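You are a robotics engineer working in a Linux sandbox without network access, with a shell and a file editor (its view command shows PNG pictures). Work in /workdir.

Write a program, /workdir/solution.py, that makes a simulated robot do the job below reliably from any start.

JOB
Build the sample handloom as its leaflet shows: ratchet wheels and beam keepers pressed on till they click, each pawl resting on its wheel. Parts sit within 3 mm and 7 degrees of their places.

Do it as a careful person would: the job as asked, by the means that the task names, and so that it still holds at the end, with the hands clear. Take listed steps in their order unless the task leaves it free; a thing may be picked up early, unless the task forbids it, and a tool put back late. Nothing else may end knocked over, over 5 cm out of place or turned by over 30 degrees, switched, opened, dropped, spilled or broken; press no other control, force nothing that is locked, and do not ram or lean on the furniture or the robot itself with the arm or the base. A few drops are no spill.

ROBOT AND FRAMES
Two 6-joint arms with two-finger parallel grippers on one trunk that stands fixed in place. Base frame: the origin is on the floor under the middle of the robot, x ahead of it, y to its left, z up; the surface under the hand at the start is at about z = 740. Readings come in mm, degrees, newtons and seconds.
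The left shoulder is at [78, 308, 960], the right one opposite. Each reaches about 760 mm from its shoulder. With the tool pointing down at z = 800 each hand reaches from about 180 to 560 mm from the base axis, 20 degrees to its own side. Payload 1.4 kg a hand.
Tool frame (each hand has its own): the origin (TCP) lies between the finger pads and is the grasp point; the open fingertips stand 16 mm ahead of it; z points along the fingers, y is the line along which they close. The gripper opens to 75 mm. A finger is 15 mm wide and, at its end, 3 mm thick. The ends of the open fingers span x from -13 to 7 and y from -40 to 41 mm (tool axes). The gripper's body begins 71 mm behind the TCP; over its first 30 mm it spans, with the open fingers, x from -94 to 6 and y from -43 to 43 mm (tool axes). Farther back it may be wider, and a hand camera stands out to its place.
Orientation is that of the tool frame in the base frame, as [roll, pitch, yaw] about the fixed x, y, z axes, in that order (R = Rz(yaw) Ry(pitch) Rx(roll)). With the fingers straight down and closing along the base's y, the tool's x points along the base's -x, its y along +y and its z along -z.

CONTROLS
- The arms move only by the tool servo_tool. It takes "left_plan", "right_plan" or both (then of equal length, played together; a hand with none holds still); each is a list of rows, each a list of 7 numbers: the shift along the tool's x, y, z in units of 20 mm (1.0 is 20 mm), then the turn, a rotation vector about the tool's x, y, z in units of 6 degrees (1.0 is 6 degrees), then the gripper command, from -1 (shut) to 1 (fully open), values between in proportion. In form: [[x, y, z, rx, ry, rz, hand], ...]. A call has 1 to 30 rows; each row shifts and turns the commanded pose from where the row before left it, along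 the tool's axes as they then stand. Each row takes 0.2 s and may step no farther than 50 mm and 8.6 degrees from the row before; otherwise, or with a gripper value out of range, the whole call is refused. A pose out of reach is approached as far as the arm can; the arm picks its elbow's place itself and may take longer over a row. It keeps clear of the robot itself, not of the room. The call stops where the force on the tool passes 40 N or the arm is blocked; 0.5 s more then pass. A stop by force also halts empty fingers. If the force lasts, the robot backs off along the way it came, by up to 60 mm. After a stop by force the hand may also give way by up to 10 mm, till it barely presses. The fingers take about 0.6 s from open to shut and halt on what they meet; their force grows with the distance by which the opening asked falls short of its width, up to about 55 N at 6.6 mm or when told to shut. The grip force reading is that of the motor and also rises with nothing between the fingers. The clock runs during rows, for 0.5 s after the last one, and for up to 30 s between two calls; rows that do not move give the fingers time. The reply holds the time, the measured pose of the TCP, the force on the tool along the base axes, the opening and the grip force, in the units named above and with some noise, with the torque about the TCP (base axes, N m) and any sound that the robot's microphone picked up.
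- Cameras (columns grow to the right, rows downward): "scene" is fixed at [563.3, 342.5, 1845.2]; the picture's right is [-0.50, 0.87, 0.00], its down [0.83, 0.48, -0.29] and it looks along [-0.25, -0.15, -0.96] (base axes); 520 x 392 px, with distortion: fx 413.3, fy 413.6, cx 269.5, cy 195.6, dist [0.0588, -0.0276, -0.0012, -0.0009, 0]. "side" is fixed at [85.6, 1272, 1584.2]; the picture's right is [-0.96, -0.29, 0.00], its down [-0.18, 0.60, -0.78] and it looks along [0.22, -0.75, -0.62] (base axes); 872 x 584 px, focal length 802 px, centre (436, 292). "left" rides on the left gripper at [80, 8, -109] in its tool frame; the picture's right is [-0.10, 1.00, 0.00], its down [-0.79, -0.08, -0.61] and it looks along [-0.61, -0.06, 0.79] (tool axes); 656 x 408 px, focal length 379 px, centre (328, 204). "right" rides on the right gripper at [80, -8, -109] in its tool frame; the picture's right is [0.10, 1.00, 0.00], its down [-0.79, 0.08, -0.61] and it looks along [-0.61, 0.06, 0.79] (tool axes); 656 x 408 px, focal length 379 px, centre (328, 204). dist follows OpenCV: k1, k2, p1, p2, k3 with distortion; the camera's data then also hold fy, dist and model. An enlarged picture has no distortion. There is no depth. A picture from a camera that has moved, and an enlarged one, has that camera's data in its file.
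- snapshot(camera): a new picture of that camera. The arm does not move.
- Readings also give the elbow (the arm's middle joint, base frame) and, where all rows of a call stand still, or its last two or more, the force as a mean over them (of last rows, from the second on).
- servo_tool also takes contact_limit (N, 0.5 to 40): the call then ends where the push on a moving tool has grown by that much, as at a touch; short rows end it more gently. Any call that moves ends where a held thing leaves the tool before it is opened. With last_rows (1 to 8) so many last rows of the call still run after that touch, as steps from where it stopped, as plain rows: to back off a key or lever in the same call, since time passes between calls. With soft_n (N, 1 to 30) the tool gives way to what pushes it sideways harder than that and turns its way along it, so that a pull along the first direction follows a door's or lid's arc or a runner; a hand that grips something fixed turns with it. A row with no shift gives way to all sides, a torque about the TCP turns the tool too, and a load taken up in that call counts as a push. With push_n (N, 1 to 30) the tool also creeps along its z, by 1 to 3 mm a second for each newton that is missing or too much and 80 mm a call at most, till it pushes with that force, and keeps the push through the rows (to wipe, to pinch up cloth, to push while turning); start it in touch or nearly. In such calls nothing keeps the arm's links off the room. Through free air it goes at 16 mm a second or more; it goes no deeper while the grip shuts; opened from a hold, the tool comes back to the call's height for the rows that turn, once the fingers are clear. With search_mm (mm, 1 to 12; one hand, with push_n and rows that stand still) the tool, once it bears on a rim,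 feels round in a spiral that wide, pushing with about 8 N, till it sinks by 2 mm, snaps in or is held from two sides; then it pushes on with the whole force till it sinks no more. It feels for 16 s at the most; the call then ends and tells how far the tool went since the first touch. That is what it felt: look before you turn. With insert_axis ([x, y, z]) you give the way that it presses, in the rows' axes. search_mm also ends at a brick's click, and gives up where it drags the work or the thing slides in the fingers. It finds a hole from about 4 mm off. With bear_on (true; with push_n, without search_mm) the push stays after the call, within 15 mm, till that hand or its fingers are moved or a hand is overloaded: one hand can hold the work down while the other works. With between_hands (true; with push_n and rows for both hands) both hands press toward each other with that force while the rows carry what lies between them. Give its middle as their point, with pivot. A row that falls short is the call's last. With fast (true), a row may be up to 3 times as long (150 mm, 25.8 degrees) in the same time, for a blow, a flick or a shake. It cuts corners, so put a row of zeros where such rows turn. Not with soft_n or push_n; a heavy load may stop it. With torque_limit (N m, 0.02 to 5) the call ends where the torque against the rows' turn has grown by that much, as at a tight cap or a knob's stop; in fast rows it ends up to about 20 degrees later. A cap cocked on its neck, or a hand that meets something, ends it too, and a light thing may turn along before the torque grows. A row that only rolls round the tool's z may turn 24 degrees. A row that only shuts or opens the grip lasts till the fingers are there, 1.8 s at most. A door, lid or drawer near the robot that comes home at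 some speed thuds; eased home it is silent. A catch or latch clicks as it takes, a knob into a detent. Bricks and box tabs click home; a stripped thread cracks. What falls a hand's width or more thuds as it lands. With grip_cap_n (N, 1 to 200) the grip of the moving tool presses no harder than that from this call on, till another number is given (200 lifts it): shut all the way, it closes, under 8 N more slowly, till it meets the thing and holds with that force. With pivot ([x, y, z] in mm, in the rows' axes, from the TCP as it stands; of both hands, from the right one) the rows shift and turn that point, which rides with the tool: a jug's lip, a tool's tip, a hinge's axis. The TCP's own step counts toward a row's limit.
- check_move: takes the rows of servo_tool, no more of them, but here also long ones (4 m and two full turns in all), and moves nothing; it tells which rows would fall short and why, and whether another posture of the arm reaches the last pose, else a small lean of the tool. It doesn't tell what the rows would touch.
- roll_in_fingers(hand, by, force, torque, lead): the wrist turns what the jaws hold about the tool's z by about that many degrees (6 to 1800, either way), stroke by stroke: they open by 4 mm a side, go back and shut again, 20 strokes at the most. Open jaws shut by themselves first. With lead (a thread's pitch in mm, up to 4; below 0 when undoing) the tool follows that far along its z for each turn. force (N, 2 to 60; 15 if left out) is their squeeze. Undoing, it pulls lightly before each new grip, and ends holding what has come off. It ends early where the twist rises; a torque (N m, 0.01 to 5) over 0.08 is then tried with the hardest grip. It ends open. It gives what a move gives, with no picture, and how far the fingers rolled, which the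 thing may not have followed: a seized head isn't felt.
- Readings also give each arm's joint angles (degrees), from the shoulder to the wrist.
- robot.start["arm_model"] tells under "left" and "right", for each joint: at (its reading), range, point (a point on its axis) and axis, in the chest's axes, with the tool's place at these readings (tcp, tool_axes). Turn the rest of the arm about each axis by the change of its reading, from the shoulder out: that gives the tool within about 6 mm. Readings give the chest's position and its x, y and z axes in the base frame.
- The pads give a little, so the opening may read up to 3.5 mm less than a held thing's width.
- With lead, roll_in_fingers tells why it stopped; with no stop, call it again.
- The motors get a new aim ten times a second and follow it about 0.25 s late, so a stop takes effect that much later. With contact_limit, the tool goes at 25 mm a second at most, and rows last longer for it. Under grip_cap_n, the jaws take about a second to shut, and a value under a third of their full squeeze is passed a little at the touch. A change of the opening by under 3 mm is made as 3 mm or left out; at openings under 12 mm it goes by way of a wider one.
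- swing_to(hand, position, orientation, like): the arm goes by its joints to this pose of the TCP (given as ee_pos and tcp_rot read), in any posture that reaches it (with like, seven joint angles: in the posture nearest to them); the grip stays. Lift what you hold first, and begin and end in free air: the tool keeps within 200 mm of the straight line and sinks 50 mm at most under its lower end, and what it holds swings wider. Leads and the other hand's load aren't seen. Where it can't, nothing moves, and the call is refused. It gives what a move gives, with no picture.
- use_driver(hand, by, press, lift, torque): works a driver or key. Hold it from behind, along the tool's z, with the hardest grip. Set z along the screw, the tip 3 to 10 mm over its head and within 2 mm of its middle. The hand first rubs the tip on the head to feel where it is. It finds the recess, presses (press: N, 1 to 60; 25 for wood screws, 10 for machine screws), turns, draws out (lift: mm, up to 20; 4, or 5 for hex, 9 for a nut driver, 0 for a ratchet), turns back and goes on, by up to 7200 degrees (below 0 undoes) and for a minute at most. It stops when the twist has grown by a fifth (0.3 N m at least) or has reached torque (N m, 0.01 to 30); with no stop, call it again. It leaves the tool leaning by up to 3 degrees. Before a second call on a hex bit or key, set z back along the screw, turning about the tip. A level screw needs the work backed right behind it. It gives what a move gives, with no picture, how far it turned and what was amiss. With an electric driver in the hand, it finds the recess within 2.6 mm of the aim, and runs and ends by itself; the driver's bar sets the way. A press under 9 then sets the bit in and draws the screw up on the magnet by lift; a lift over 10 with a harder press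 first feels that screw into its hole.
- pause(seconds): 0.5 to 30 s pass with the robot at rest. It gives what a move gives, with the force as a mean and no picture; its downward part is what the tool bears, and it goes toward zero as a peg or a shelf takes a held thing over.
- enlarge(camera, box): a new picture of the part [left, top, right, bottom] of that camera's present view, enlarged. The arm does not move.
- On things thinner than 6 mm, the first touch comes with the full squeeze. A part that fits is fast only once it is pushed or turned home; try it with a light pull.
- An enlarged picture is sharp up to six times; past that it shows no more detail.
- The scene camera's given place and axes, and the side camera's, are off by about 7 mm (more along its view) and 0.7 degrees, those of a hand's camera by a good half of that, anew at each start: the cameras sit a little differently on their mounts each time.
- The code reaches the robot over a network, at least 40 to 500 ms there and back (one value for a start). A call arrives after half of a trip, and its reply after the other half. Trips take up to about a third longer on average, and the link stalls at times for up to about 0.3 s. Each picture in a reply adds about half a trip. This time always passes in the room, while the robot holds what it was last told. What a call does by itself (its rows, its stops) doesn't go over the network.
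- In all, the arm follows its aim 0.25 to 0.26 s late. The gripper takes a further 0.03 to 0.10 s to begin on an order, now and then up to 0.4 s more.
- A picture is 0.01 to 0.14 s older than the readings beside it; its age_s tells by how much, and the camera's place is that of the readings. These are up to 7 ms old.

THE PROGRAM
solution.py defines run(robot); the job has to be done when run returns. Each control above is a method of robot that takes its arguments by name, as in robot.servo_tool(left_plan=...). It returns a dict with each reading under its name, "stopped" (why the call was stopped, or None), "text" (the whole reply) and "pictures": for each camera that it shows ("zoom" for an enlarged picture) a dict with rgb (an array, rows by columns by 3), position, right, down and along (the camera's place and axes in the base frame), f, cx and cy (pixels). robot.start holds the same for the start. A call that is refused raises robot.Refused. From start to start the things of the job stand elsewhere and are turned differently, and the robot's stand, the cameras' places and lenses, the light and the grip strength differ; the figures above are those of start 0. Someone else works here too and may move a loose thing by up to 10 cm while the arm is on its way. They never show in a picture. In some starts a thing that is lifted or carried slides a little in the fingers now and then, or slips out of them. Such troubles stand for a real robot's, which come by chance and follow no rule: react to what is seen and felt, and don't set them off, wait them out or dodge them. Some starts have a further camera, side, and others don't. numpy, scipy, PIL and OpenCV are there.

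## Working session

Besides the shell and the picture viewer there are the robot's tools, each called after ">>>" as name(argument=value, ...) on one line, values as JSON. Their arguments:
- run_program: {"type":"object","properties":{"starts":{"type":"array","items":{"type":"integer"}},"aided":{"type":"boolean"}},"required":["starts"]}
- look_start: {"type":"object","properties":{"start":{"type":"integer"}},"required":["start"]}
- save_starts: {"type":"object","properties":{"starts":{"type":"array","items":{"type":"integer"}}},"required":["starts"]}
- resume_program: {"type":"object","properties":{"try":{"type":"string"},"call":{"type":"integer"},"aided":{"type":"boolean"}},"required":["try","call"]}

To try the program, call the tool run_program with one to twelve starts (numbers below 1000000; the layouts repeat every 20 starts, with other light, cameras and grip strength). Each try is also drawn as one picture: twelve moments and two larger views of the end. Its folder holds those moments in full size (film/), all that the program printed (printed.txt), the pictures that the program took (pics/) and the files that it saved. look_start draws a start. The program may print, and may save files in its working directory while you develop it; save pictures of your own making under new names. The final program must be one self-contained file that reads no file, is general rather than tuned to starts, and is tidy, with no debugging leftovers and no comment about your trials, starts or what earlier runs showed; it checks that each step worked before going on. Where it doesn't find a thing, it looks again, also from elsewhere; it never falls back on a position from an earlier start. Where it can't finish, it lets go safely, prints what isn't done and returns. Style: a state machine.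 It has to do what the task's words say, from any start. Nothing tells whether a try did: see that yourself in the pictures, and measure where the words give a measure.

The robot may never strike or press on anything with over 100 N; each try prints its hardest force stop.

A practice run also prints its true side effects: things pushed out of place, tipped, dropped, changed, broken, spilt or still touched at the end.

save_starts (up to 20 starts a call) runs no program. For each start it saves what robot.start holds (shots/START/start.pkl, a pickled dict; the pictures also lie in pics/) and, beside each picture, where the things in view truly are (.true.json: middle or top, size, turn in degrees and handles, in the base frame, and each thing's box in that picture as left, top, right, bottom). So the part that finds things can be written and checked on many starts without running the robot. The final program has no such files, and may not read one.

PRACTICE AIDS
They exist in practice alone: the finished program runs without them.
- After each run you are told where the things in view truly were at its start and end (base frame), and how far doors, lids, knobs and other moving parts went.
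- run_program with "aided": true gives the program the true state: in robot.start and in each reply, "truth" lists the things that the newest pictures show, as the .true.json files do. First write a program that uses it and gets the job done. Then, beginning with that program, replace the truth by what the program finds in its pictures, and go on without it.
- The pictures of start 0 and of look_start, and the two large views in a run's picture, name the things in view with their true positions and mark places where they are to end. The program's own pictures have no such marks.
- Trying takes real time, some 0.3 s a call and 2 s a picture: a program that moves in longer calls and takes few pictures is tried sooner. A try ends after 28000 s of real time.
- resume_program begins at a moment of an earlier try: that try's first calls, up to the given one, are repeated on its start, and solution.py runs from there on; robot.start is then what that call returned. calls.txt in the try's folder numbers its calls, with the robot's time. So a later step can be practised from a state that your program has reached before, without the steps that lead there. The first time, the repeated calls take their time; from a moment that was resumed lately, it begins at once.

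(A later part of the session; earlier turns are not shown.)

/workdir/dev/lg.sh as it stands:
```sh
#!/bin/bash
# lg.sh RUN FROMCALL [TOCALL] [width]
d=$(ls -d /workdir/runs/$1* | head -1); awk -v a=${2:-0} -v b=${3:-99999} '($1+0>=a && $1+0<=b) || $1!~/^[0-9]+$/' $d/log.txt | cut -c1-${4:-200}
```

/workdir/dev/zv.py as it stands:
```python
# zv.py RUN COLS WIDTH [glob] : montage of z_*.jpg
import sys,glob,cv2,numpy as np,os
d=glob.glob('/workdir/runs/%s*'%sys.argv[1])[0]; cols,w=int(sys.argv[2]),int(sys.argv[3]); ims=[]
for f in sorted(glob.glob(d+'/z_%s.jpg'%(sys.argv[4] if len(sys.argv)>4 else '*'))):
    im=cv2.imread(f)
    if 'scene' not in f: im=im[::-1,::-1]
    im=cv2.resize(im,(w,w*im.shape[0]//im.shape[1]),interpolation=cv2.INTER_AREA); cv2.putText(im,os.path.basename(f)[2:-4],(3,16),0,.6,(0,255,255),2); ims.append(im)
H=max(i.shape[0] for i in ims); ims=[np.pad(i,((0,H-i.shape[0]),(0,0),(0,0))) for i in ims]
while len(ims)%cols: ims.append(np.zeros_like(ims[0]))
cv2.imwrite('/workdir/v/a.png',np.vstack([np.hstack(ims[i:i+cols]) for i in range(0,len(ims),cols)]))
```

>>> resume_program(try="023_start0", call=778, aided=true)

```text
start 0: the program ran to its end; ended at 1022 s after 52 calls; force stops 0; side effects: none; picture: runs/029_start0/film.png
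truly, at the start (base frame, mm): loom base middle [345.0, 172.0, 751.0], turned -89.0 degrees; pinned loom side middle [328.0, 560.0, 801.0], turned 3.0 degrees; cross rail middle [330.0, 512.0, 771.0], turned 3.0 degrees; cloth beam middle [358.0, -59.0, 772.0], turned -93.0 degrees; pawl middle [380.0, -223.0, 751.0], turned -3.0 degrees; heddle post middle [215.0, 397.0, 804.0], turned -87.0 degrees; plain loom side middle [325.0, 614.0, 801.0], turned 3.0 degrees; cross rail middle [333.0, 470.0, 771.0], turned 3.0 degrees; warp beam middle [355.0, -123.0, 772.0], turned -93.0 degrees; pawl middle [458.0, -227.0, 751.0], turned -3.0 degrees; heddle post middle [459.0, 411.0, 804.0], turned -87.0 degrees; heddle middle [335.0, 428.0, 794.0], turned 3.0 degrees; sample shuttle middle [352.0, -171.0, 755.0], turned -93.0 degrees; beam keeper middle [201.0, -278.0, 760.0], turned 171.0 degrees; beam keeper middle [312.0, -267.0, 764.0], turned -3.0 degrees; beam keeper middle [356.0, -289.0, 765.0], turned -3.0 degrees
truly, at the end (base frame, mm): loom base middle [346.0, 172.0, 751.0], turned -89.0 degrees; pinned loom side middle [251.0, 171.0, 800.0], turned -89.0 degrees; cross rail middle [344.0, 301.0, 814.0], turned 1.0 degrees; cloth beam middle [347.0, 257.0, 803.0], turned -89.0 degrees; pawl middle [380.0, -223.0, 751.0], turned -3.0 degrees; heddle post middle [410.0, 173.0, 800.0], turned -89.0 degrees; plain loom side middle [431.0, 174.0, 801.0], turned -89.0 degrees; cross rail middle [348.0, 44.0, 814.0], turned 1.0 degrees; warp beam middle [348.0, 88.0, 803.0], turned -89.0 degrees; pawl middle [458.0, -227.0, 751.0], turned -3.0 degrees; heddle post middle [282.0, 171.0, 800.0], turned 91.0 degrees; heddle middle [335.0, 428.0, 794.0], turned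 3.0 degrees; sample shuttle middle [352.0, -171.0, 755.0], turned -93.0 degrees; beam keeper middle [201.0, -278.0, 760.0], turned 171.0 degrees; beam keeper middle [312.0, -267.0, 764.0], turned -3.0 degrees; beam keeper middle [356.0, -289.0, 764.0], turned -3.0 degrees
```

```bash
cd /workdir && dev/lg.sh 029 796 9999 220 | head -90; python3 dev/zv.py 029 3 500 '*left'
```

```text
796 N 5 P 0 in [  0.2 -69.   12.9] out [  -0.1 -113.7    3.7] F [ 1.8 -1.   4.9] open 45.6 1.1 off 18 3.8
797 closed in [  0.7 -70.1  12.8] out [   0.4 -111.2    4.2] F [-1.  -1.1  4.8] open 42.0 3.1 off 19 4.0
798 N 6 P 3 in [ -0.4 -68.9  13. ] out [  -0.6 -109.9    4.4] F [-0.3  0.5  4.6] open 41.8 1.9 off 6 1.4
799    cap5 in [  0.7 -72.1  13.1] out [   0.5 -106.4    5.8] F [-0.9 -0.7  5.6] open 35.0 3.5 off 7 1.5
800 N 8 P 5 in [ -0.3 -71.2  13.2] out [  -0.4 -105.4    5.9] F [ 0.6 -8.   7.6] open 35.0 3.5 off 14 3.1
801    cap7 in [  0.3 -73.9  12.7] out [   0.2 -105.5    6.2] F [-1.8 -4.6  6.7] open 32.3 7.2 off 15 3.3
802 N 10 P 7 in [ -0.2 -73.5  12.8] out [  -0.3 -104.9    6.4] F [ 0.7 -4.8  9.1] open 32.1 6.1 off 23 5.4
803    cap8 in [ -0.2 -73.5  12.8] out [  -0.3 -104.9    6.4] F [-0.1 -5.7  9.5] open 32.1 5.7 off 23 5.4
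804 N 12 P 9 in [ -0.5 -73.1  12.9] out [  -0.5 -104.5    6.4] F [ 1.  -7.   9.7] open 32.1 6.3 off 32 7.3
805    cap10 in [ -0.4 -73.7  12.8] out [  -0.4 -103.9    6.6] F [-0.1 -7.1 10.8] open 30.8 8.3 off 32 7.3
806 N 14 P 11 in [ -0.9 -73.2  12.7] out [  -0.9 -103.2    6.5] F [ 1.1 -8.7 12.6] open 30.6 7.9 off 41 9.3
807    cap11 in [ -0.9 -73.2  12.7] out [  -0.9 -103.2    6.5] F [ 1.3 -8.1 12.7] open 30.6 7.8 off 41 9.3
808 N 16 P 13 in [ -0.9 -72.8  12.8] out [  -1.1 -102.7    6.5] F [ 2.  -8.7 16.2] open 30.6 7.8 off 51 11.3
809    cap13 in [ -0.8 -73.3  12.8] out [  -0.9 -102.5    6.7] F [ 1.  -9.3 14. ] open 29.8 11.9 off 51 11.4
810 N 18 P 15 in [ -1.  -72.9  13.1] out [  -1.1 -101.9    7. ] F [  1.8 -13.   15.6] open 29.6 11.8 off 60 13.5
811    cap15 in [ -1.  -72.9  13.1] out [  -1.1 -101.9    7. ] F [  1.7 -12.5  15.5] open 29.6 11.3 off 60 13.5
812 N 20 P 17 in [ -0.8 -72.3  13.2] out [  -0.9 -101.3    7.2] F [  0.2 -12.1  17.4] open 29.6 10.9 off 69 15.5
813    TEXT ['heard: snap'] {'stopped': None, 'heard': 'snap'}
813    cap16 in [ -0.8 -72.6  13.2] out [  -0.9 -100.7    7.3] F [  0.4 -12.4  15.9] open 28.7 16.3 off 69 15.5
814 N 22 P 19 in [ -1. -72.  13.] out [  -1.1 -100.1    7.2] F [ -2.1 -13.8  20.5] open 28.7 16.1 off 79 17.6
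815    cap18 in [ -0.8 -72.1  13. ] out [  -1.  -100.2    7.2] F [ -0.6 -15.6  18.9] open 28.7 16.5 off 79 17.6
816 N 24 P 21 in [ -1.  -71.3  13.2] out [ -1.1 -99.5   7.5] F [ -0.8 -22.2  20.6] open 28.7 16.7 off 87 20.0
817    cap19 in [ -0.9 -71.4  13.2] out [ -1.  -99.6   7.5] F [  0.2 -17.7  22.2] open 28.7 16.5 off 88 20.0
818 N 26 P 23 in [ -1.1 -71.   13.3] out [ -1.2 -99.    7.6] F [  2.2 -15.4  21.9] open 28.6 16.5 off 98 22.3
819    cap21 in [ -1.2 -71.1  13.2] out [ -1.2 -99.1   7.6] F [  1.6 -18.2  20.2] open 28.6 21.7 off 98 22.4
821 c [348.0, 257.0, 803.0] [346.0, 172.0, 751.0]
822 N 19 P 18 in [ -0.8 -72.4  13.1] out [  -1.  -100.1    7.7] F [  0.1 -13.9  14.8] open 28.2 20.3 off 83 18.5
823 N 14 P 13 in [ -0.5 -73.7  12.9] out [  -0.6 -101.2    7.4] F [ 0.6 -8.8 12.5] open 28.1 19.4 off 59 13.3
824 N 9 P 8 in [ -0.5 -75.2  12.7] out [  -0.7 -102.8    7.3] F [-0.  -8.3  5.4] open 28.1 18.2 off 36 8.2
825 N 4 P 3 in [  0.6 -77.1  12.5] out [   0.3 -104.5    7. ] F [ 0.6 -0.9  5.3] open 27.9 17.5 off 13 2.8
826 N 1 P 0 in [  1.9 -79.   12.7] out [   1.5 -106.1    7.2] F [-3.7 -3.3  2.1] open 27.7 17.0 off 3 0.9
830 d [347.0, 257.0, 803.0] [346.0, 172.0, 751.0]
830 END clock 1022 real 67
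```

View /workdir/v/a.png

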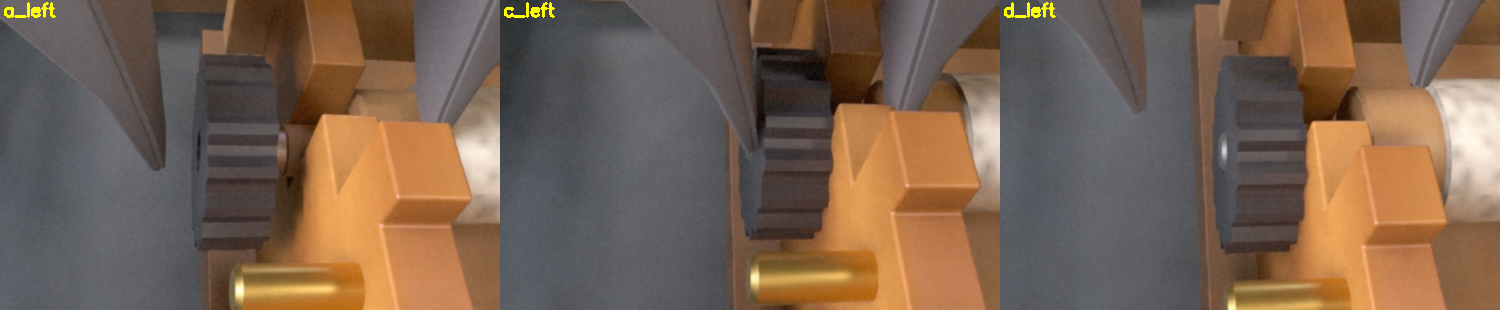

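```bash
cd /workdir && ls && wc -l src/*.py
```

```text
dev
pics
runs
shots
solution.py
src
src_old3
start0
v
   10 src/0_head.py
  204 src/a_geom.py
  132 src/b_models.py
  264 src/c_vision.py
  221 src/d_arm.py
  113 src/e_plan.py
  284 src/f_loom.py
  191 src/g_world.py
  326 src/h_build.py
 1745 total
```

```bash
cd /workdir && cat src/0_head.py src/a_geom.py src/d_arm.py
```

```text
import functools
import itertools
import math

import cv2
import numpy as np
from scipy.optimize import least_squares
from scipy.spatial import ConvexHull
from scipy.spatial.transform import Rotation

# ---------------------------------------------------------------- geometry

X, Y, Z = np.eye(3)


def unit(v):
    v = np.asarray(v, float)
    return v / np.linalg.norm(v, axis=-1, keepdims=True)


def rot(vector):
    """Rotation matrix of a rotation vector in radians."""
    return cv2.Rodrigues(np.asarray(vector, float))[0]


def turn(axis, degrees):
    return rot(np.asarray(axis, float) * math.radians(degrees))


def turns(axis, degrees):
    """Rotation matrices about one axis, for many angles."""
    K, a = np.cross(np.eye(3), axis), np.radians(degrees)[..., None, None]
    return np.eye(3) + np.sin(a) * K + (1 - np.cos(a)) * (K @ K)


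def rotvec(R):
    return Rotation.from_matrix(R[..., :3, :3]).as_rotvec()


def angle(R):
    return math.degrees(math.acos(min(1.0, max(-1.0, (R[0, 0] + R[1, 1] + R[2, 2] - 1) / 2))))


def pose(p=(0, 0, 0), R=None):
    T = np.eye(4)
    T[:3, 3] = p
    if R is not None:
        T[:3, :3] = R
    return T


def flat(x, y, z, yaw=0.0):
    return pose((x, y, z), turn(Z, yaw))


def spun(axis, degrees):
    return pose(R=turn(axis, degrees))


def inv(T):
    return pose(-T[:3, :3].T @ T[:3, 3], T[:3, :3].T)


def apply(T, points):
    """Points as carried by a pose, or by each of a stack of poses."""
    moved = np.asarray(points, float) @ np.swapaxes(T[..., :3, :3], -1, -2)
    return moved + (T[:3, 3] if T.ndim == 2 else T[:, None, :3, 3])


def shifted(T, by):
    moved = T.copy()
    moved[..., :3, 3] += by
    return moved


def twist(step, pivot):
    """The motion that turns by step[3:] about pivot and shifts by step[:3]."""
    R = rot(step[3:])
    return pose(pivot - R @ pivot + step[:3], R)


def untwist(T, pivot):
    return np.r_[apply(T, pivot) - pivot, rotvec(T)]


def between(A, B, share):
    return pose(A[:3, 3] + share * (B[:3, 3] - A[:3, 3]),
                rot(share * rotvec(B[:3, :3] @ A[:3, :3].T)) @ A[:3, :3])


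def apart(A, B):
    """Distance in mm and angle in degrees between two poses."""
    return float(np.linalg.norm(A[:3, 3] - B[:3, 3])), angle(A[:3, :3].T @ B[:3, :3])


def line(A, B, step, degrees=3.0):
    """Poses on the straight way from A to B, without A."""
    distance, turned = apart(A, B)
    count = max(1, math.ceil(distance / step), math.ceil(turned / degrees))
    return np.array([between(A, B, (k + 1) / count) for k in range(count)])


def heading(T):
    return math.degrees(math.atan2(T[1, 0], T[0, 0]))


class Solid:
    """A convex piece: its planes (inside where n.p <= d), corners and edges, and whether these show."""

    def __init__(self, corners, colour, seen=True):
        hull = ConvexHull(corners)
        _, first = np.unique(hull.equations.round(4) + 0.0, axis=0, return_index=True)
        self.normals, self.offsets = hull.equations[first, :3], -hull.equations[first, 3]
        self.corners, self.colour, self.seen, self.round = hull.points[hull.vertices], colour, seen, None
        on = np.abs(self.corners @ self.normals.T - self.offsets) < 1e-2
        self.lines = [(self.corners[i], self.corners[j]) for i in range(len(on)) for j in range(i)
                      if (on[i] & on[j]).sum() > 1]


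def box(xs, ys, zs, colour, seen=True):
    return Solid([(x, y, z) for x in xs for y in ys for z in zs], colour, seen)


def ring(centre, axis, radius, count):
    """Points on a circle, and their tangents."""
    u, v = np.roll(axis, 1), np.roll(axis, 2)
    a = np.arange(count)[:, None] * 2 * math.pi / count
    return centre + radius * (np.cos(a) * u + np.sin(a) * v), np.cos(a) * v - np.sin(a) * u


def rod(centre, axis, span, radius, colour):
    ends = [np.asarray(centre, float) + axis * s for s in span]
    solid = Solid(np.vstack([ring(e, axis, radius, 12)[0] for e in ends]), colour, seen=False)
    solid.round = (ends, axis, radius)
    return solid


def along(a, b, spacing):
    """Points on a line, and their tangents."""
    count = max(1, int(round(np.linalg.norm(b - a) / spacing)))
    return a + (b - a) * (np.arange(count)[:, None] + 0.5) / count, np.tile(unit(b - a), (count, 1))


class Shape:
    """A union of convex solids, with points along the edges that a camera can see.

    holes and lines add edges, fringe is the doubtful zone round it in a picture, and berth the room
    that anything else must leave it."""

    def __init__(self, solids, holes=(), lines=(), spacing=2.0, fringe=-0.3, berth=0.0):
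        self.solids, self.spacing, self.fringe, self.berth = solids, spacing, fringe, berth
        self.normals = np.vstack([s.normals for s in solids])
        self.offsets = np.concatenate([s.offsets for s in solids])
        self.starts = np.cumsum([0] + [len(s.offsets) for s in solids[:-1]])
        self.corners = np.vstack([s.corners for s in solids])
        self.low, self.high = self.corners.min(0), self.corners.max(0)
        self.middle, self.reach = (self.low + self.high) / 2, np.linalg.norm(self.high - self.low) / 2
        rims = [(e, s.round[1], s.round[2]) for s in solids if s.round for e in s.round[0]]
        marks = [along(a, b, spacing) for s in solids if s.seen for a, b in s.lines]
        marks += [ring(c, axis, r, max(16, int(6.3 * r / spacing))) for c, axis, r in rims]
        points, tangents = (np.vstack([m[k] for m in marks] + [np.zeros((0, 3))]) for k in (0, 1))
        keep = self.creased(points, tangents)
        marks = [(points[keep], tangents[keep])] + [ring(np.array(c, float), axis, r, 24) for c, axis, r in holes]
        marks += [along(np.array(a), np.array(b), spacing) for a, b in lines]
        self.points, self.tangents = (np.vstack([m[k] for m in marks]) for k in (0, 1))

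    def probes(self):
        """Points on its corners and edges, to feel for collisions with."""
        spread = []
        for solid in self.solids:
            spacing = max(np.linalg.norm(np.ptp(solid.corners, axis=0)) / 9, 4.5)
            spread += [solid.corners] + [along(a, b, spacing)[0] for a, b in solid.lines
                                         if np.linalg.norm(b - a) > 1.4 * spacing]
        points = np.vstack(spread)
        points = points[np.unique(points // 1.5, axis=0, return_index=True)[1]]
        return points[self.depth(points) > -0.2]

    def depth(self, points):
        """About how far each point lies outside the shape; below zero inside."""
        return np.maximum.reduceat(points @ self.normals.T - self.offsets, self.starts, axis=1).min(1)

    def creased(self, points, tangents):
        """Tells the true edges from seams between solids that lie flush."""
        u = unit(np.cross(tangents, [0.31, 0.53, 0.79]))
        v = np.cross(tangents, u)
        inside = sum(self.depth(points + 0.3 * (math.cos(a) * u + math.sin(a) * v)) < 0
                     for a in np.arange(16) * math.pi / 8 + 0.01)
        return (np.abs(inside - 8) > 1) & (inside < 15)

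    def outline(self, eye):
        """Edge points and tangents as seen from eye, with the flanks of round solids."""
        marks = [(self.points, self.tangents)]
        for (a, b), axis, radius in (s.round for s in self.solids if s.round):
            out = eye - a - axis * ((eye - a) @ axis)
            far = np.linalg.norm(out)
            if far > 1.5 * radius:
                for side in (-1, 1):
                    off = radius / far * (out * radius / far
                                          + side * np.cross(axis, out) * math.sqrt(1 - (radius / far) ** 2))
                    marks.append(along(a + off, b + off, self.spacing))
        return np.vstack([m[0] for m in marks]), np.vstack([m[1] for m in marks])

    def hit(self, eye, rays, grow=0.0):
        """Where along each ray the shape is first met (inf if never), and on which solid."""
        slope = (rays @ self.normals.T).astype(np.float32)
        slope[np.abs(slope) < 1e-7] = 1e-7
        at = (self.offsets + grow - self.normals @ eye).astype(np.float32) / slope
        enter = np.maximum.reduceat(np.where(slope < 0, at, -np.inf), self.starts, axis=1)
        leave = np.minimum.reduceat(np.where(slope > 0, at, np.inf), self.starts, axis=1)
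        enter = np.where((enter < leave) & (leave > 0), enter, np.inf)
        return enter.min(1), enter.argmin(1)


# ---------------------------------------------------------------- the arms

OPEN = 75.0
TIP = np.array([0, 0, 16.0])
WRIST = np.array([-44, 0, -166.3])
DOWN = np.diag([-1.0, 1, -1])
UPPER_ARM, FOREARM, WRIST_DROP = np.array([0, 0, 264.0]), np.array([-60, 0, 245.0]), np.array([0, 0, 74.0])
STIFFNESS = np.array([80, 80, 80, 12, 10, 10]) * 1000.0
LOWEST, HIGHEST = np.array([-120, -85, 22, -87, -85, -116]), np.array([120, 115, 170, 87, 85, 116])


def finger_shape(s):
    """In the tool's axes, with the pad on the plane y = 0."""
    def cut(back, thick):
        return [(x, s * y, 15.8 - back) for x in (6.1, -5.5 - 0.84 * back) for y in (0.04 * back - 0.4, thick)]
    cuts = [cut(0, 2.3), cut(28, 7.0), cut(52, 17.1), cut(72, 25.6)]
    lines = [(cuts[0][0], cuts[0][1]), (cuts[0][1], cuts[1][1]), (cuts[1][1], cuts[2][1]), (cut(8, 0)[2], cuts[2][2])]
    solids = [Solid(a + b, GREY, seen=False) for a, b in ((cuts[0], cuts[1]), (cuts[1], cuts[3]))]
    return Shape(solids + [box((-94, 6), (0, s * 26), (-71, -54), GREY, seen=False)],
                 lines=lines, spacing=1.5, fringe=1.0)


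def robot_shape(solids, berth=8.0):
    return Shape(solids, fringe=4.0, berth=berth, spacing=6)


FINGERS = mirrored(finger_shape)
PALM = robot_shape([box((-94, 6), (-43, 43), (-86, -60), ANY)], berth=3.0)
HAND = robot_shape([rod((-44, 0, 0), Z, (-200, -86), 30, ANY), box((-100, -70), (-22, 22), (-125, -86), ANY),
                    box((-14, 75), (-12, 12), (-131, -116), ANY), box((70, 106), (-22, 22), (-140, -103), ANY)], berth=6.0)
LINKS = [robot_shape([rod(ORIGIN, Z, (0, 295), 36, ANY)]),
         robot_shape([rod((-45, 0, 0), Z, (-30, 275), 44, ANY)]),
         robot_shape([box((-35, 35), (-40, 40), (-45, 32), ANY), rod((0, 0, -74), X, (20, 100), 34, ANY)])]
TRUNK = Shape([box((-70, 160), (-440, 440), (810, 860), ANY)], spacing=8, berth=5.0)
SHOULDERS = robot_shape([rod((-15, 0, 0), Z, (860, 1500), 30, ANY)]
                        + mirrored(lambda s: rod((65, s * 300, 0), Z, (860, 1000), 55, ANY)))


def frames(q):
    """For rows of joint angles: the poses of upper arm, forearm, wrist and tool, from the arm's foot."""
    T = np.tile(np.eye(4), (4, len(q), 1, 1))
    swing = turns(Z, q[:, 0])
    R = [swing @ turns(Y, pitch) for pitch in (q[:, 1], q[:, 1:3].sum(1), q[:, 1:4].sum(1) - 180)]
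    T[:, :, :3, :3] = R + [R[2] @ turns(X, q[:, 4]) @ turns(Z, q[:, 5]) @ DOWN]
    T[0, :, :3, 3] = swing @ (20 * X)
    for k, reach in enumerate((R[0] @ UPPER_ARM, R[1] @ FOREARM, -R[2] @ WRIST_DROP - T[3, :, :3, :3] @ WRIST)):
        T[k + 1, :, :3, 3] = T[k, :, :3, 3] + reach
    return T


def angles(T):
    """Joint angles for a stack of tool poses given from the arm's foot; nan where out of reach."""
    wrist = T[:, :3, 3] + T[:, :3, :3] @ WRIST
    swing = np.degrees(np.arctan2(wrist[:, 1], wrist[:, 0]))
    R = turns(Z, -swing) @ T[:, :3, :3] @ DOWN
    pitch, roll, spin = np.arctan2(R[:, 0, 2], R[:, 2, 2]), np.arcsin(-R[:, 1, 2].clip(-1, 1)), np.arctan2(*R[:, 1, :2].T)
    out = np.hypot(wrist[:, 0], wrist[:, 1]) - 20 + WRIST_DROP[2] * np.sin(pitch)
    up = wrist[:, 2] + WRIST_DROP[2] * np.cos(pitch)
    a, b = UPPER_ARM[2], np.linalg.norm(FOREARM)
    cosine = (out ** 2 + up ** 2 - a * a - b * b) / (2 * a * b)
    bend = np.arccos(np.where(np.abs(cosine) < 1, cosine, np.nan))
    shoulder = np.arctan2(out, up) - np.arctan2(b * np.sin(bend), a + b * np.cos(bend))
    elbow = bend + math.atan2(-FOREARM[0], FOREARM[2])
    return np.column_stack([swing, np.degrees([shoulder, elbow, pitch + math.pi - shoulder - elbow, roll, spin]).T])


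def strain(q):
    """Grows as joints near their stops; inf beyond them."""
    room = np.nan_to_num(np.minimum(q - LOWEST, HIGHEST - q), nan=-1)
    return np.where(room.min(-1) > 0, (np.maximum(1 - room / 22, 0) ** 2).sum(-1) * 4, np.inf)


def hand_pieces(tools, opening):
    """The two fingers, the palm and the rest of a hand, each with its poses for a stack of tool poses."""
    half = tools[:, :3, 1] * np.reshape(opening, (-1, 1)) / 2
    return [(FINGERS[0], shifted(tools, -half)), (FINGERS[1], shifted(tools, half)), (PALM, tools), (HAND, tools)]


def camera_pose(picture):
    u, _, vt = np.linalg.svd(np.array([picture['right'], picture['down'], picture['along']]).T)
    return pose(picture['position'], u @ vt)


class Arm:
    """One arm. All poses are true ones: the readings are put right by what its camera has seen."""

    # Sigmas of the joints' offsets in degrees, and of the foot's shift in mm and its lean in degrees.
    DOUBT = np.array([1.5, 1.5, 1.5, 3, 3, 3, 10, 10, 6, 0.4, 0.4])

    def __init__(self, robot, name):
        self.robot, self.name, self.side = robot, name, 1 if name == 'left' else -1
        self.nominal, self.parked = pose((60, self.side * 300, 960)), np.array([self.side * 95.0, -15, 105, 60, 0, 0])
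        self.errors, self.spread = np.zeros(11), np.diag(self.DOUBT ** 2)
        self.sightings, self.local = [], np.eye(4)
        self.load, self.grip, self.flush, self.asked = None, None, None, OPEN
        self.clicked = self.watching = False
        self.read(robot.start)
        self.aim = self.q
        self.mount = inv(self.tool) @ camera_pose(robot.start['pictures'][name])

    def read(self, reply):
        self.reply = reply
        R = Rotation.from_euler('xyz', reply[self.name + '_tcp_rot'], degrees=True).as_matrix()
        self.q = angles((inv(self.nominal) @ pose(reply[self.name + '_ee_pos'], R))[None])[0]
        self.opening = reply[self.name + '_opening']
        self.force = np.array(reply[self.name + '_contact_force'])
        self.clicked = self.clicked or 'click' in reply.get('text', '')
        self.carry()

    def carry(self):
        if self.load:
            self.load.T = self.tool @ self.grip

    def foot(self, errors):
        return self.nominal @ pose(errors[6:9], rot(np.radians([errors[9], errors[10], 0])))

    def links(self, q):
        return self.local @ self.foot(self.errors) @ frames(np.atleast_2d(q) + self.errors[:6])

    def joints(self, T):
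        """The readings at which the tool stands at a pose, or at each of a stack of poses."""
        q = angles((inv(self.local @ self.foot(self.errors)) @ T).reshape(-1, 4, 4)) - self.errors[:6]
        return q.reshape(T.shape[:-2] + (6,))

    @property
    def tool(self):
        return self.links(self.q)[3, 0]

    @property
    def aimed(self):
        return self.links(self.aim)[3, 0]

    def pieces(self, q, opening):
        """The arm's shapes, each with its poses for the rows of q: the hand's first, the upper arm last."""
        links = self.links(q)
        return hand_pieces(links[3], opening) + list(zip(LINKS, links))[::-1]

    def body(self, q=None, opening=None):
        pieces = self.pieces(self.q if q is None else q, self.opening if opening is None else opening)
        return [Thing(self.name + ' arm', shape, T[0]) for shape, T in pieces]

    def camera(self, q, errors):
        return self.foot(errors) @ frames(q[None] + errors[:6])[3, 0] @ self.mount

    def camera_doubt(self):
        """A root of the covariance of where the camera is, as a twist about the TCP."""
        here, pivot = inv(self.camera(self.q, self.errors)), self.tool[:3, 3]
        J = np.array([untwist(self.camera(self.q, self.errors + 0.1 * e) @ here, pivot) * 10 for e in np.eye(11)]).T
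        return np.linalg.cholesky(J @ self.spread @ J.T + np.diag(np.r_[[1.5] * 3, [0.005] * 3] ** 2))

    def learn(self, seen, covariance):
        """Takes in one more true pose of the camera, and solves for the arm's errors anew."""
        noise = covariance + np.diag(np.r_[[0.8] * 3, [0.003] * 3] ** 2)
        self.sightings.append((self.q, seen, self.tool[:3, 3], np.linalg.inv(np.linalg.cholesky(noise))))

        def misses(errors):
            return np.concatenate([weight @ untwist(T @ inv(self.camera(q, errors)), pivot)
                                   for q, T, pivot, weight in self.sightings] + [errors / self.DOUBT])
        best = least_squares(misses, self.errors, loss='soft_l1', f_scale=2.0, max_nfev=20)
        self.errors, self.spread = best.x, np.linalg.inv(best.jac.T @ best.jac)

    def play(self, qs):
        """Runs through rows of joint angles."""
        poses = frames(np.vstack([self.aim, qs]))[3]
        steps = np.linalg.inv(poses[:-1]) @ poses[1:]
        rows = np.column_stack([steps[:, :3, 3] / 20, np.degrees(rotvec(steps)) / 6,
                                np.full(len(steps), 2 * self.asked / OPEN - 1)])
        for first in range(0, len(rows), 30):
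            self.read(self.robot.servo_tool(**{self.name + '_plan': rows[first:first + 30].tolist()}))
            if self.reply['stopped']:
                self.aim = self.q
                raise Setback(f'the {self.name} arm was stopped: {self.reply["stopped"]}')
        self.aim = qs[-1]

    def slide(self, goal, step=12.0):
        """Moves the aim straight to goal; against something that holds it, the tool stays behind and presses."""
        qs = self.joints(line(self.aimed, goal, step))
        if not np.isfinite(qs).all():
            raise Setback('the way is out of reach')
        self.play(qs)

    def settle(self, goal, within=1.0, tries=4):
        """In free air: goes straight to goal, and trims away what the joints' friction leaves."""
        self.slide(goal)
        for _ in range(tries):
            distance, turned = apart(self.tool, goal)
            if distance < within and turned < 0.5 * within:
                break
            self.aim = self.joints(between(goal, self.tool, 0.7))
            self.slide(goal)

    def levers(self, point):
        """How a point that rides with the tool moves, in mm for a radian of each joint."""
        tools = self.links(self.q + np.eye(6))[3]
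        return np.degrees(apply(tools, apply(inv(self.tool), [point]))[:, 0] - point)

    def compliance(self, point):
        """How far such a point gives way, in mm for each newton."""
        levers = self.levers(point)
        return levers.T / STIFFNESS @ levers

    def bear(self, tool, point, force):
        """Sets the aim so far off the pose tool that the soft joints push with a force at a point."""
        goal = np.clip(self.joints(tool) + np.degrees(self.levers(point) @ force / STIFFNESS), LOWEST, HIGHEST)
        if not np.isfinite(goal).all():
            raise Setback('the way is out of reach')
        distance, turned = apart(self.aimed, self.links(goal)[3, 0])
        self.play(np.linspace(self.aim, goal, 2 + int(max(distance / 4, turned / 2)))[1:])

    def jaws(self, opening):
        self.asked = float(np.clip(opening, 0, OPEN))
        self.play(np.tile(self.aim, (3, 1)))

    def take(self, part, grip):
        self.load, self.grip, self.flush, part.holder = part, grip, grip, None

    def let_go(self, opening):
        """Opens the fingers and draws them back."""
        self.load = None
        self.jaws(opening)
        self.slide(self.aimed @ pose(-45 * Z), step=8.0)
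```

```bash
cd /workdir && cat src/h_build.py
```

```text
# ---------------------------------------------------------------- putting a part in

class Insertion:
    """Leads the part in an arm's hand to its seat. Places are told as U, V and the way left to go.

    The arm is too soft to hit a narrow guide at once. So the part lands leaning and a little aside, with its low
    edge over the opening, and is swept across under a light press till that edge meets the guide's wall."""

    LIGHT, FIRM, PUSH = 3.5, 8.0, 4.5
    HOVER, ASTRAY, ATTEMPTS = 8.0, 7.0, 8

    def __init__(self, world, arm, fitting, seat):
        self.world, self.arm, self.fitting, self.seat, self.part = world, arm, fitting, seat, arm.load
        self.nose = fitting.nose * fitting.way @ seat[:3, :3]
        self.guides = [t for t, T in world.built.items() if gaps(self.part.shape, t.shape, (inv(T) @ seat)[None])[0] < 1.5]
        self.signs, self.steep, self.leaning, self.shift = np.ones(2), 1.0, np.zeros(2, bool), np.zeros(3)

    @property
    def seated(self):
        return shifted(self.world.base.T @ self.seat, self.shift)

    @property
    def frame(self):
        way = self.fitting.way
        return pose(apply(self.seated, self.nose), self.world.base.T[:3, :3] @ np.column_stack([X, np.cross(X, way), -way]))

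    @property
    def spot(self):
        return -self.fitting.aside * self.signs * self.leaning

    def tool(self, across, left):
        """The tool's pose for the part at a place, with its present lean."""
        u, v = np.radians(self.fitting.slant * self.signs * self.leaning * self.steep)
        return self.frame @ pose((*across, left), rot((-v, u, 0))) @ inv(self.frame) @ self.seated @ inv(self.arm.grip)

    def where(self, tool=None):
        return apply(inv(self.frame) @ (self.arm.tool if tool is None else tool) @ self.arm.grip, self.nose)

    def compliance(self):
        axes = self.frame[:3, :3]
        return axes.T @ self.arm.compliance(apply(self.frame, self.where())) @ axes

    def lag(self, press):
        """How far the aim has to lie beyond the part to press it with so many newtons."""
        return 2.5 + press / np.linalg.inv(self.compliance())[2, 2]

    def lead(self, across, left):
        self.arm.slide(self.tool(across, left), step=2.5)

    def bear(self, press, push=(0, 0), across=None):
        """Presses the part along its way and pushes it across, in newtons."""
        at = self.where()
        across = at[:2] if across is None else across
        self.arm.bear(self.tool(across, at[2]), apply(self.frame, at), self.frame[:3, :3] @ (*push, -press))

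    def leans(self):
        """The ways of leaning the part, as signs and steepness, the roomiest first."""
        fitting, mover, options = self.fitting, self.world.mover(self.arm), []
        self.leaning = np.ones(2, bool)
        for steep, *signs in itertools.product((1.0, 0.5), *[(-1, 1) if slant > 0 else (-1,) for slant in fitting.slant]):
            self.signs, self.steep = np.array(signs), steep
            qs = self.arm.joints(np.array([self.tool(self.spot * share, fitting.entry + 5) for share in (0, 1)]))
            if np.isfinite(strain(qs)).all():
                options.append(((strain(qs) + cramped(mover.room(qs, 8.0) + 3)).sum() - 7 * steep, signs, steep))
        if not options:
            raise Setback('there is no room to lean the part')
        return [(np.array(signs), steep) for cost, signs, steep in sorted(options) if cost <= min(options)[0] + 3]

    def measure(self):
        """Looks how the part and its guides stand to each other."""
        world, mouth = self.world, apply(self.frame, (0, 0, self.fitting.entry))
        for guide in self.guides:
            guide.T = world.base.T @ world.built[guide]
        plays = [Freedom([t], t.T[:3, 3], (0.5, 0.5, 0.3), 0.5) for t in self.guides]
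        if world.look(self.arm, freedoms=plays, starts=24, close=self.part).support[self.part] < 0.35:
            raise Setback(f'the {self.part.name} is not in the fingers as it was')
        shifts = [apply(t.T @ inv(world.base.T @ world.built[t]), mouth) - mouth for t in self.guides]
        self.shift = np.mean(shifts or [np.zeros(3)], 0)

    def hover(self):
        """Brings the part before its guide as the cameras see it."""
        self.leaning, left = np.ones(2, bool), self.fitting.entry + self.HOVER
        self.arm.settle(self.tool(self.spot, left + 3), 2.0)
        self.measure()
        self.arm.settle(self.tool(self.spot, left), 1.5)

    def descend(self, press):
        """Moves the part on till it stalls under a press, steering it while it is free. Tells how far it has to go."""
        fitting, at, aim = self.fitting, self.where(), self.where(self.arm.aimed)
        start, across, left = at[2], aim[:2], aim[2]
        while at[2] > fitting.short + (1 if fitting.short else -3):
            self.leaning &= at[2] > fitting.levels - 4
            if at[2] < start - 5:
                press = self.FIRM if at[2] < min(fitting.rims) - 4 else self.LIGHT
            lag, most = at[2] - left, self.lag(press)
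            if lag > max(most - 1.5, 4):
                break
            if lag < 3.5:
                across = self.spot + np.clip(across + 0.6 * (self.spot - at[:2]) - self.spot, -3, 3)
                left -= np.clip(min(abs(left - level) for level in (*fitting.rims, fitting.short)) / 2, 3, 12)
            else:
                left = max(left - 8, at[2] - max(most, 5.5))
            self.lead(across, left)
            at = self.where()
        return at[2]

    def sweep(self, axis, sign, beyond):
        """Pushes the part across till it sinks or stays at least so far beyond its middle, and sets it upright."""
        way, softness, give = np.eye(2)[axis] * sign, self.compliance()[axis, axis], self.fitting.give[axis]
        start = at = self.where()
        for offset in np.arange(5, 40, 4):
            before = at
            self.bear(self.LIGHT, offset / softness * way, start[:2])
            at = self.where()
            stays = at[:2] @ way > beyond + give and (at - before)[:2] @ way < 1.5
            hard = offset - (at - start)[:2] @ way > min(self.PUSH * softness, 22)
            if at[2] < start[2] - 3.5 or stays or hard or at[:2] @ way > self.ASTRAY + give - 2:
                break
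        self.leaning[axis] = False
        self.lead(at[:2] + way, at[2] - self.lag(self.LIGHT))

    def attempt(self):
        """Lands the part and sweeps it over each rim that stops it. Tells whether it got home."""
        fitting = self.fitting
        queues = {rim: [(axes[k:], sign, beyond) for sign, beyond in ((1, 0.5), (-1, -1), (1, 2.5)) for k in range(len(axes))]
                  for rim, axes in fitting.rims.items()}
        self.hover()
        left = self.descend(self.LIGHT)
        while (np.abs(self.where()[:2]) < self.ASTRAY + fitting.give).all():
            if left < fitting.short + (5 if fitting.clicks and not fitting.short else 2.5):
                return True
            rim = min(queues, key=lambda level: abs(level - left))
            if not queues[rim] or left > rim + 9:
                break
            axes, sign, beyond = queues[rim].pop(0)
            self.leaning[list(axes)] = sign > 0 and left > rim - 2.5
            self.sweep(axes[0], sign * self.signs[axes[0]], beyond)
            left = self.descend(self.FIRM)
        return False

    def back_off(self):
        self.bear(0)
        self.lead(self.where()[:2], self.fitting.entry + self.HOVER)

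    def go_home(self):
        for self.signs, self.steep in itertools.islice(itertools.cycle(self.leans()), self.ATTEMPTS):
            if self.attempt():
                return
            self.back_off()
        raise Setback(f'the {self.part.name} does not go in')

    def snap(self):
        """Presses ever harder till the part clicks."""
        for press in (12, 17, 22, 28, 34):
            if not self.arm.clicked:
                self.bear(press)

    def ease(self):
        """Takes the strain off the arm, so that it does not spring when the fingers open."""
        self.leaning[:] = False
        self.bear(0 if self.fitting.short else 2, across=self.where()[:2] * (self.fitting.give == 0))


# ---------------------------------------------------------------- the job

class Builder:
    """The state machine: each state does one thing, checks it, and returns the next state."""

    def __init__(self, robot):
        self.world = World(robot)
        self.steps = leaflet_steps()
        self.place, self.legs, self.giving, self.insertion = None, [], None, None

    def run(self, state):
        while state:
            state = state()

    @property
    def part(self):
        return self.place.part

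    def rise(self):
        for arm in self.world.arms:
            self.world.travel(arm, np.r_[arm.q[0], arm.parked[1:5], arm.q[5]])
            self.world.park(arm)
        return self.survey

    def survey(self):
        self.world.survey()
        return self.calibrate

    def calibrate(self):
        for arm in self.world.arms:
            self.world.calibrate(arm)
            self.world.park(arm)
        return self.lay_out

    def lay_out(self):
        base = self.world.base
        if base.T[:2, 1] @ (1, 0.6) < 0:
            base.T = base.T @ spun(Z, 180)
        return self.choose

    def choose(self):
        self.place = next((p for step in self.steps for p in step if not p.done), None)
        if not self.place:
            return None
        self.place.part = next(t for t in self.world.named(self.place.kind) if t not in self.world.built)
        return self.plan

    def plan(self):
        world = self.world
        held = next((leg for leg in self.legs if leg.arm.load), None)
        if held:
            held.tool = inv(held.arm.grip)
        _, self.legs = Planner(world.arms, world.things, self.part, self.place, world.base.T).plan(held)
        if not self.legs:
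            raise Setback(f'no way to bring the {self.part.name} to its place')
        if not held:
            return self.spot
        return {Leg.PLACE: self.carry, Leg.PASS: self.offer, Leg.PUT_DOWN: self.put_down}[self.legs[0].ending]

    def spot(self):
        """Brings the open hand before the part and looks where exactly that is."""
        world, leg, part = self.world, self.legs[0], self.part
        arm, offered = leg.arm, world.other(leg.arm).load
        if not offered:
            world.park(world.other(arm))
        before = leg.tool @ pose(-Planner.BACK * Z)
        arm.jaws(OPEN if world.mover(arm, OPEN).room([arm.joints(part.T @ before)])[0] > 5 else leg.opening)
        world.reach(arm, part.T @ before)
        for _ in range(3):
            middle = apply(part.T, part.shape.middle)
            play = Freedom([part], middle, 0.8, 1.5) if offered else Freedom([part], middle, (2.5, 2.5, 0.7), (1, 1, 3))
            fit = world.look(arm, [part], [play], 24)
            if fit.support[part] < 0.35:
                raise Setback(f'the {part.name} is not where it was')
            if apart(arm.tool, part.T @ before)[0] < 4:
                return self.grasp
            arm.settle(part.T @ before, 2.0)
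        raise Setback(f'the hand does not get to the {part.name}')

    def grasp(self):
        world, leg, part = self.world, self.legs[0], self.part
        arm, goal = leg.arm, part.T @ leg.tool
        arm.jaws(leg.opening)
        arm.settle(goal @ pose(-18 * Z), 1.5)
        arm.settle(goal)
        arm.jaws(0)
        if not -5 < arm.opening - leg.width < 2.5:
            raise Setback(f'the fingers missed the {part.name}')
        giver = world.other(arm)
        arm.take(part, inv(leg.tool))
        if giver.load:
            giver.let_go(self.giving.opening)
        else:
            arm.slide(shifted(arm.aimed, Planner.LIFT * Z), step=8.0)
        arm.carry()
        return self.weigh

    def weigh(self):
        """Looks how the part sits in the fingers."""
        self.world.look(self.legs[0].arm, starts=24)
        return self.plan

    def offer(self):
        leg = self.legs[0]
        self.world.reach(leg.arm, leg.end @ leg.tool)
        self.world.look(leg.arm)
        self.giving = self.legs.pop(0)
        return self.spot

    def put_down(self):
        world, leg, part = self.world, self.legs[0], self.part
        arm = leg.arm
        world.park(world.other(arm))
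        world.reach(arm, shifted(leg.end, Planner.LIFT * Z) @ leg.tool)
        world.look(arm)
        arm.settle(shifted(leg.end, 8 * Z) @ inv(arm.grip))
        arm.slide(shifted(arm.aimed, -14 * Z), step=3.0)
        arm.slide(shifted(arm.tool, -2 * Z), step=5.0)
        arm.let_go(leg.opening)
        part.holder = min(world.holders, key=lambda t: t.shape.depth(apply(inv(t.T), [part.T[:3, 3]]))[0])
        return self.plan

    def carry(self):
        world, leg = self.world, self.legs[0]
        self.insertion = Insertion(world, leg.arm, self.place.fitting, inv(world.base.T) @ leg.end)
        world.park(world.other(leg.arm))
        world.reach(leg.arm, self.insertion.tool((0, 0), self.place.fitting.entry + Planner.STAND_OFF))
        world.look(leg.arm, starts=24)
        mouth = apply(self.insertion.frame, (0, 0, self.place.fitting.entry))
        world.watch(world.other(leg.arm), mouth, [self.part, *(self.insertion.guides or [world.base])])
        return self.insert

    def insert(self):
        insertion = self.insertion
        insertion.arm.clicked = False
        insertion.go_home()
        if insertion.fitting.clicks and not insertion.fitting.short:
            insertion.snap()
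        return self.release

    def release(self):
        leg = self.legs.pop(0)
        self.insertion.ease()
        leg.arm.let_go(leg.opening)
        self.part.T, self.part.holder = self.world.base.T @ self.insertion.seat, self.world.base
        return self.check

    def check(self):
        world, part, arm = self.world, self.part, self.insertion.arm
        fit = world.look(arm, [part], [Freedom([part], part.T[:3, 3], 1.5, 2)], 24, close=part)
        distance, turned = apart(part.T, world.base.T @ self.insertion.seat)
        log('   placed', distance, turned)
        if fit.support[part] < 0.35 or distance > 3 or turned > 6:
            raise Setback(f'the {part.name} is not in its place')
        part.T = world.base.T @ self.insertion.seat
        world.built[part] = self.insertion.seat
        self.place.done = True
        return self.choose


def run(robot):
    builder = Builder(robot)
    builder.run(builder.rise)
```

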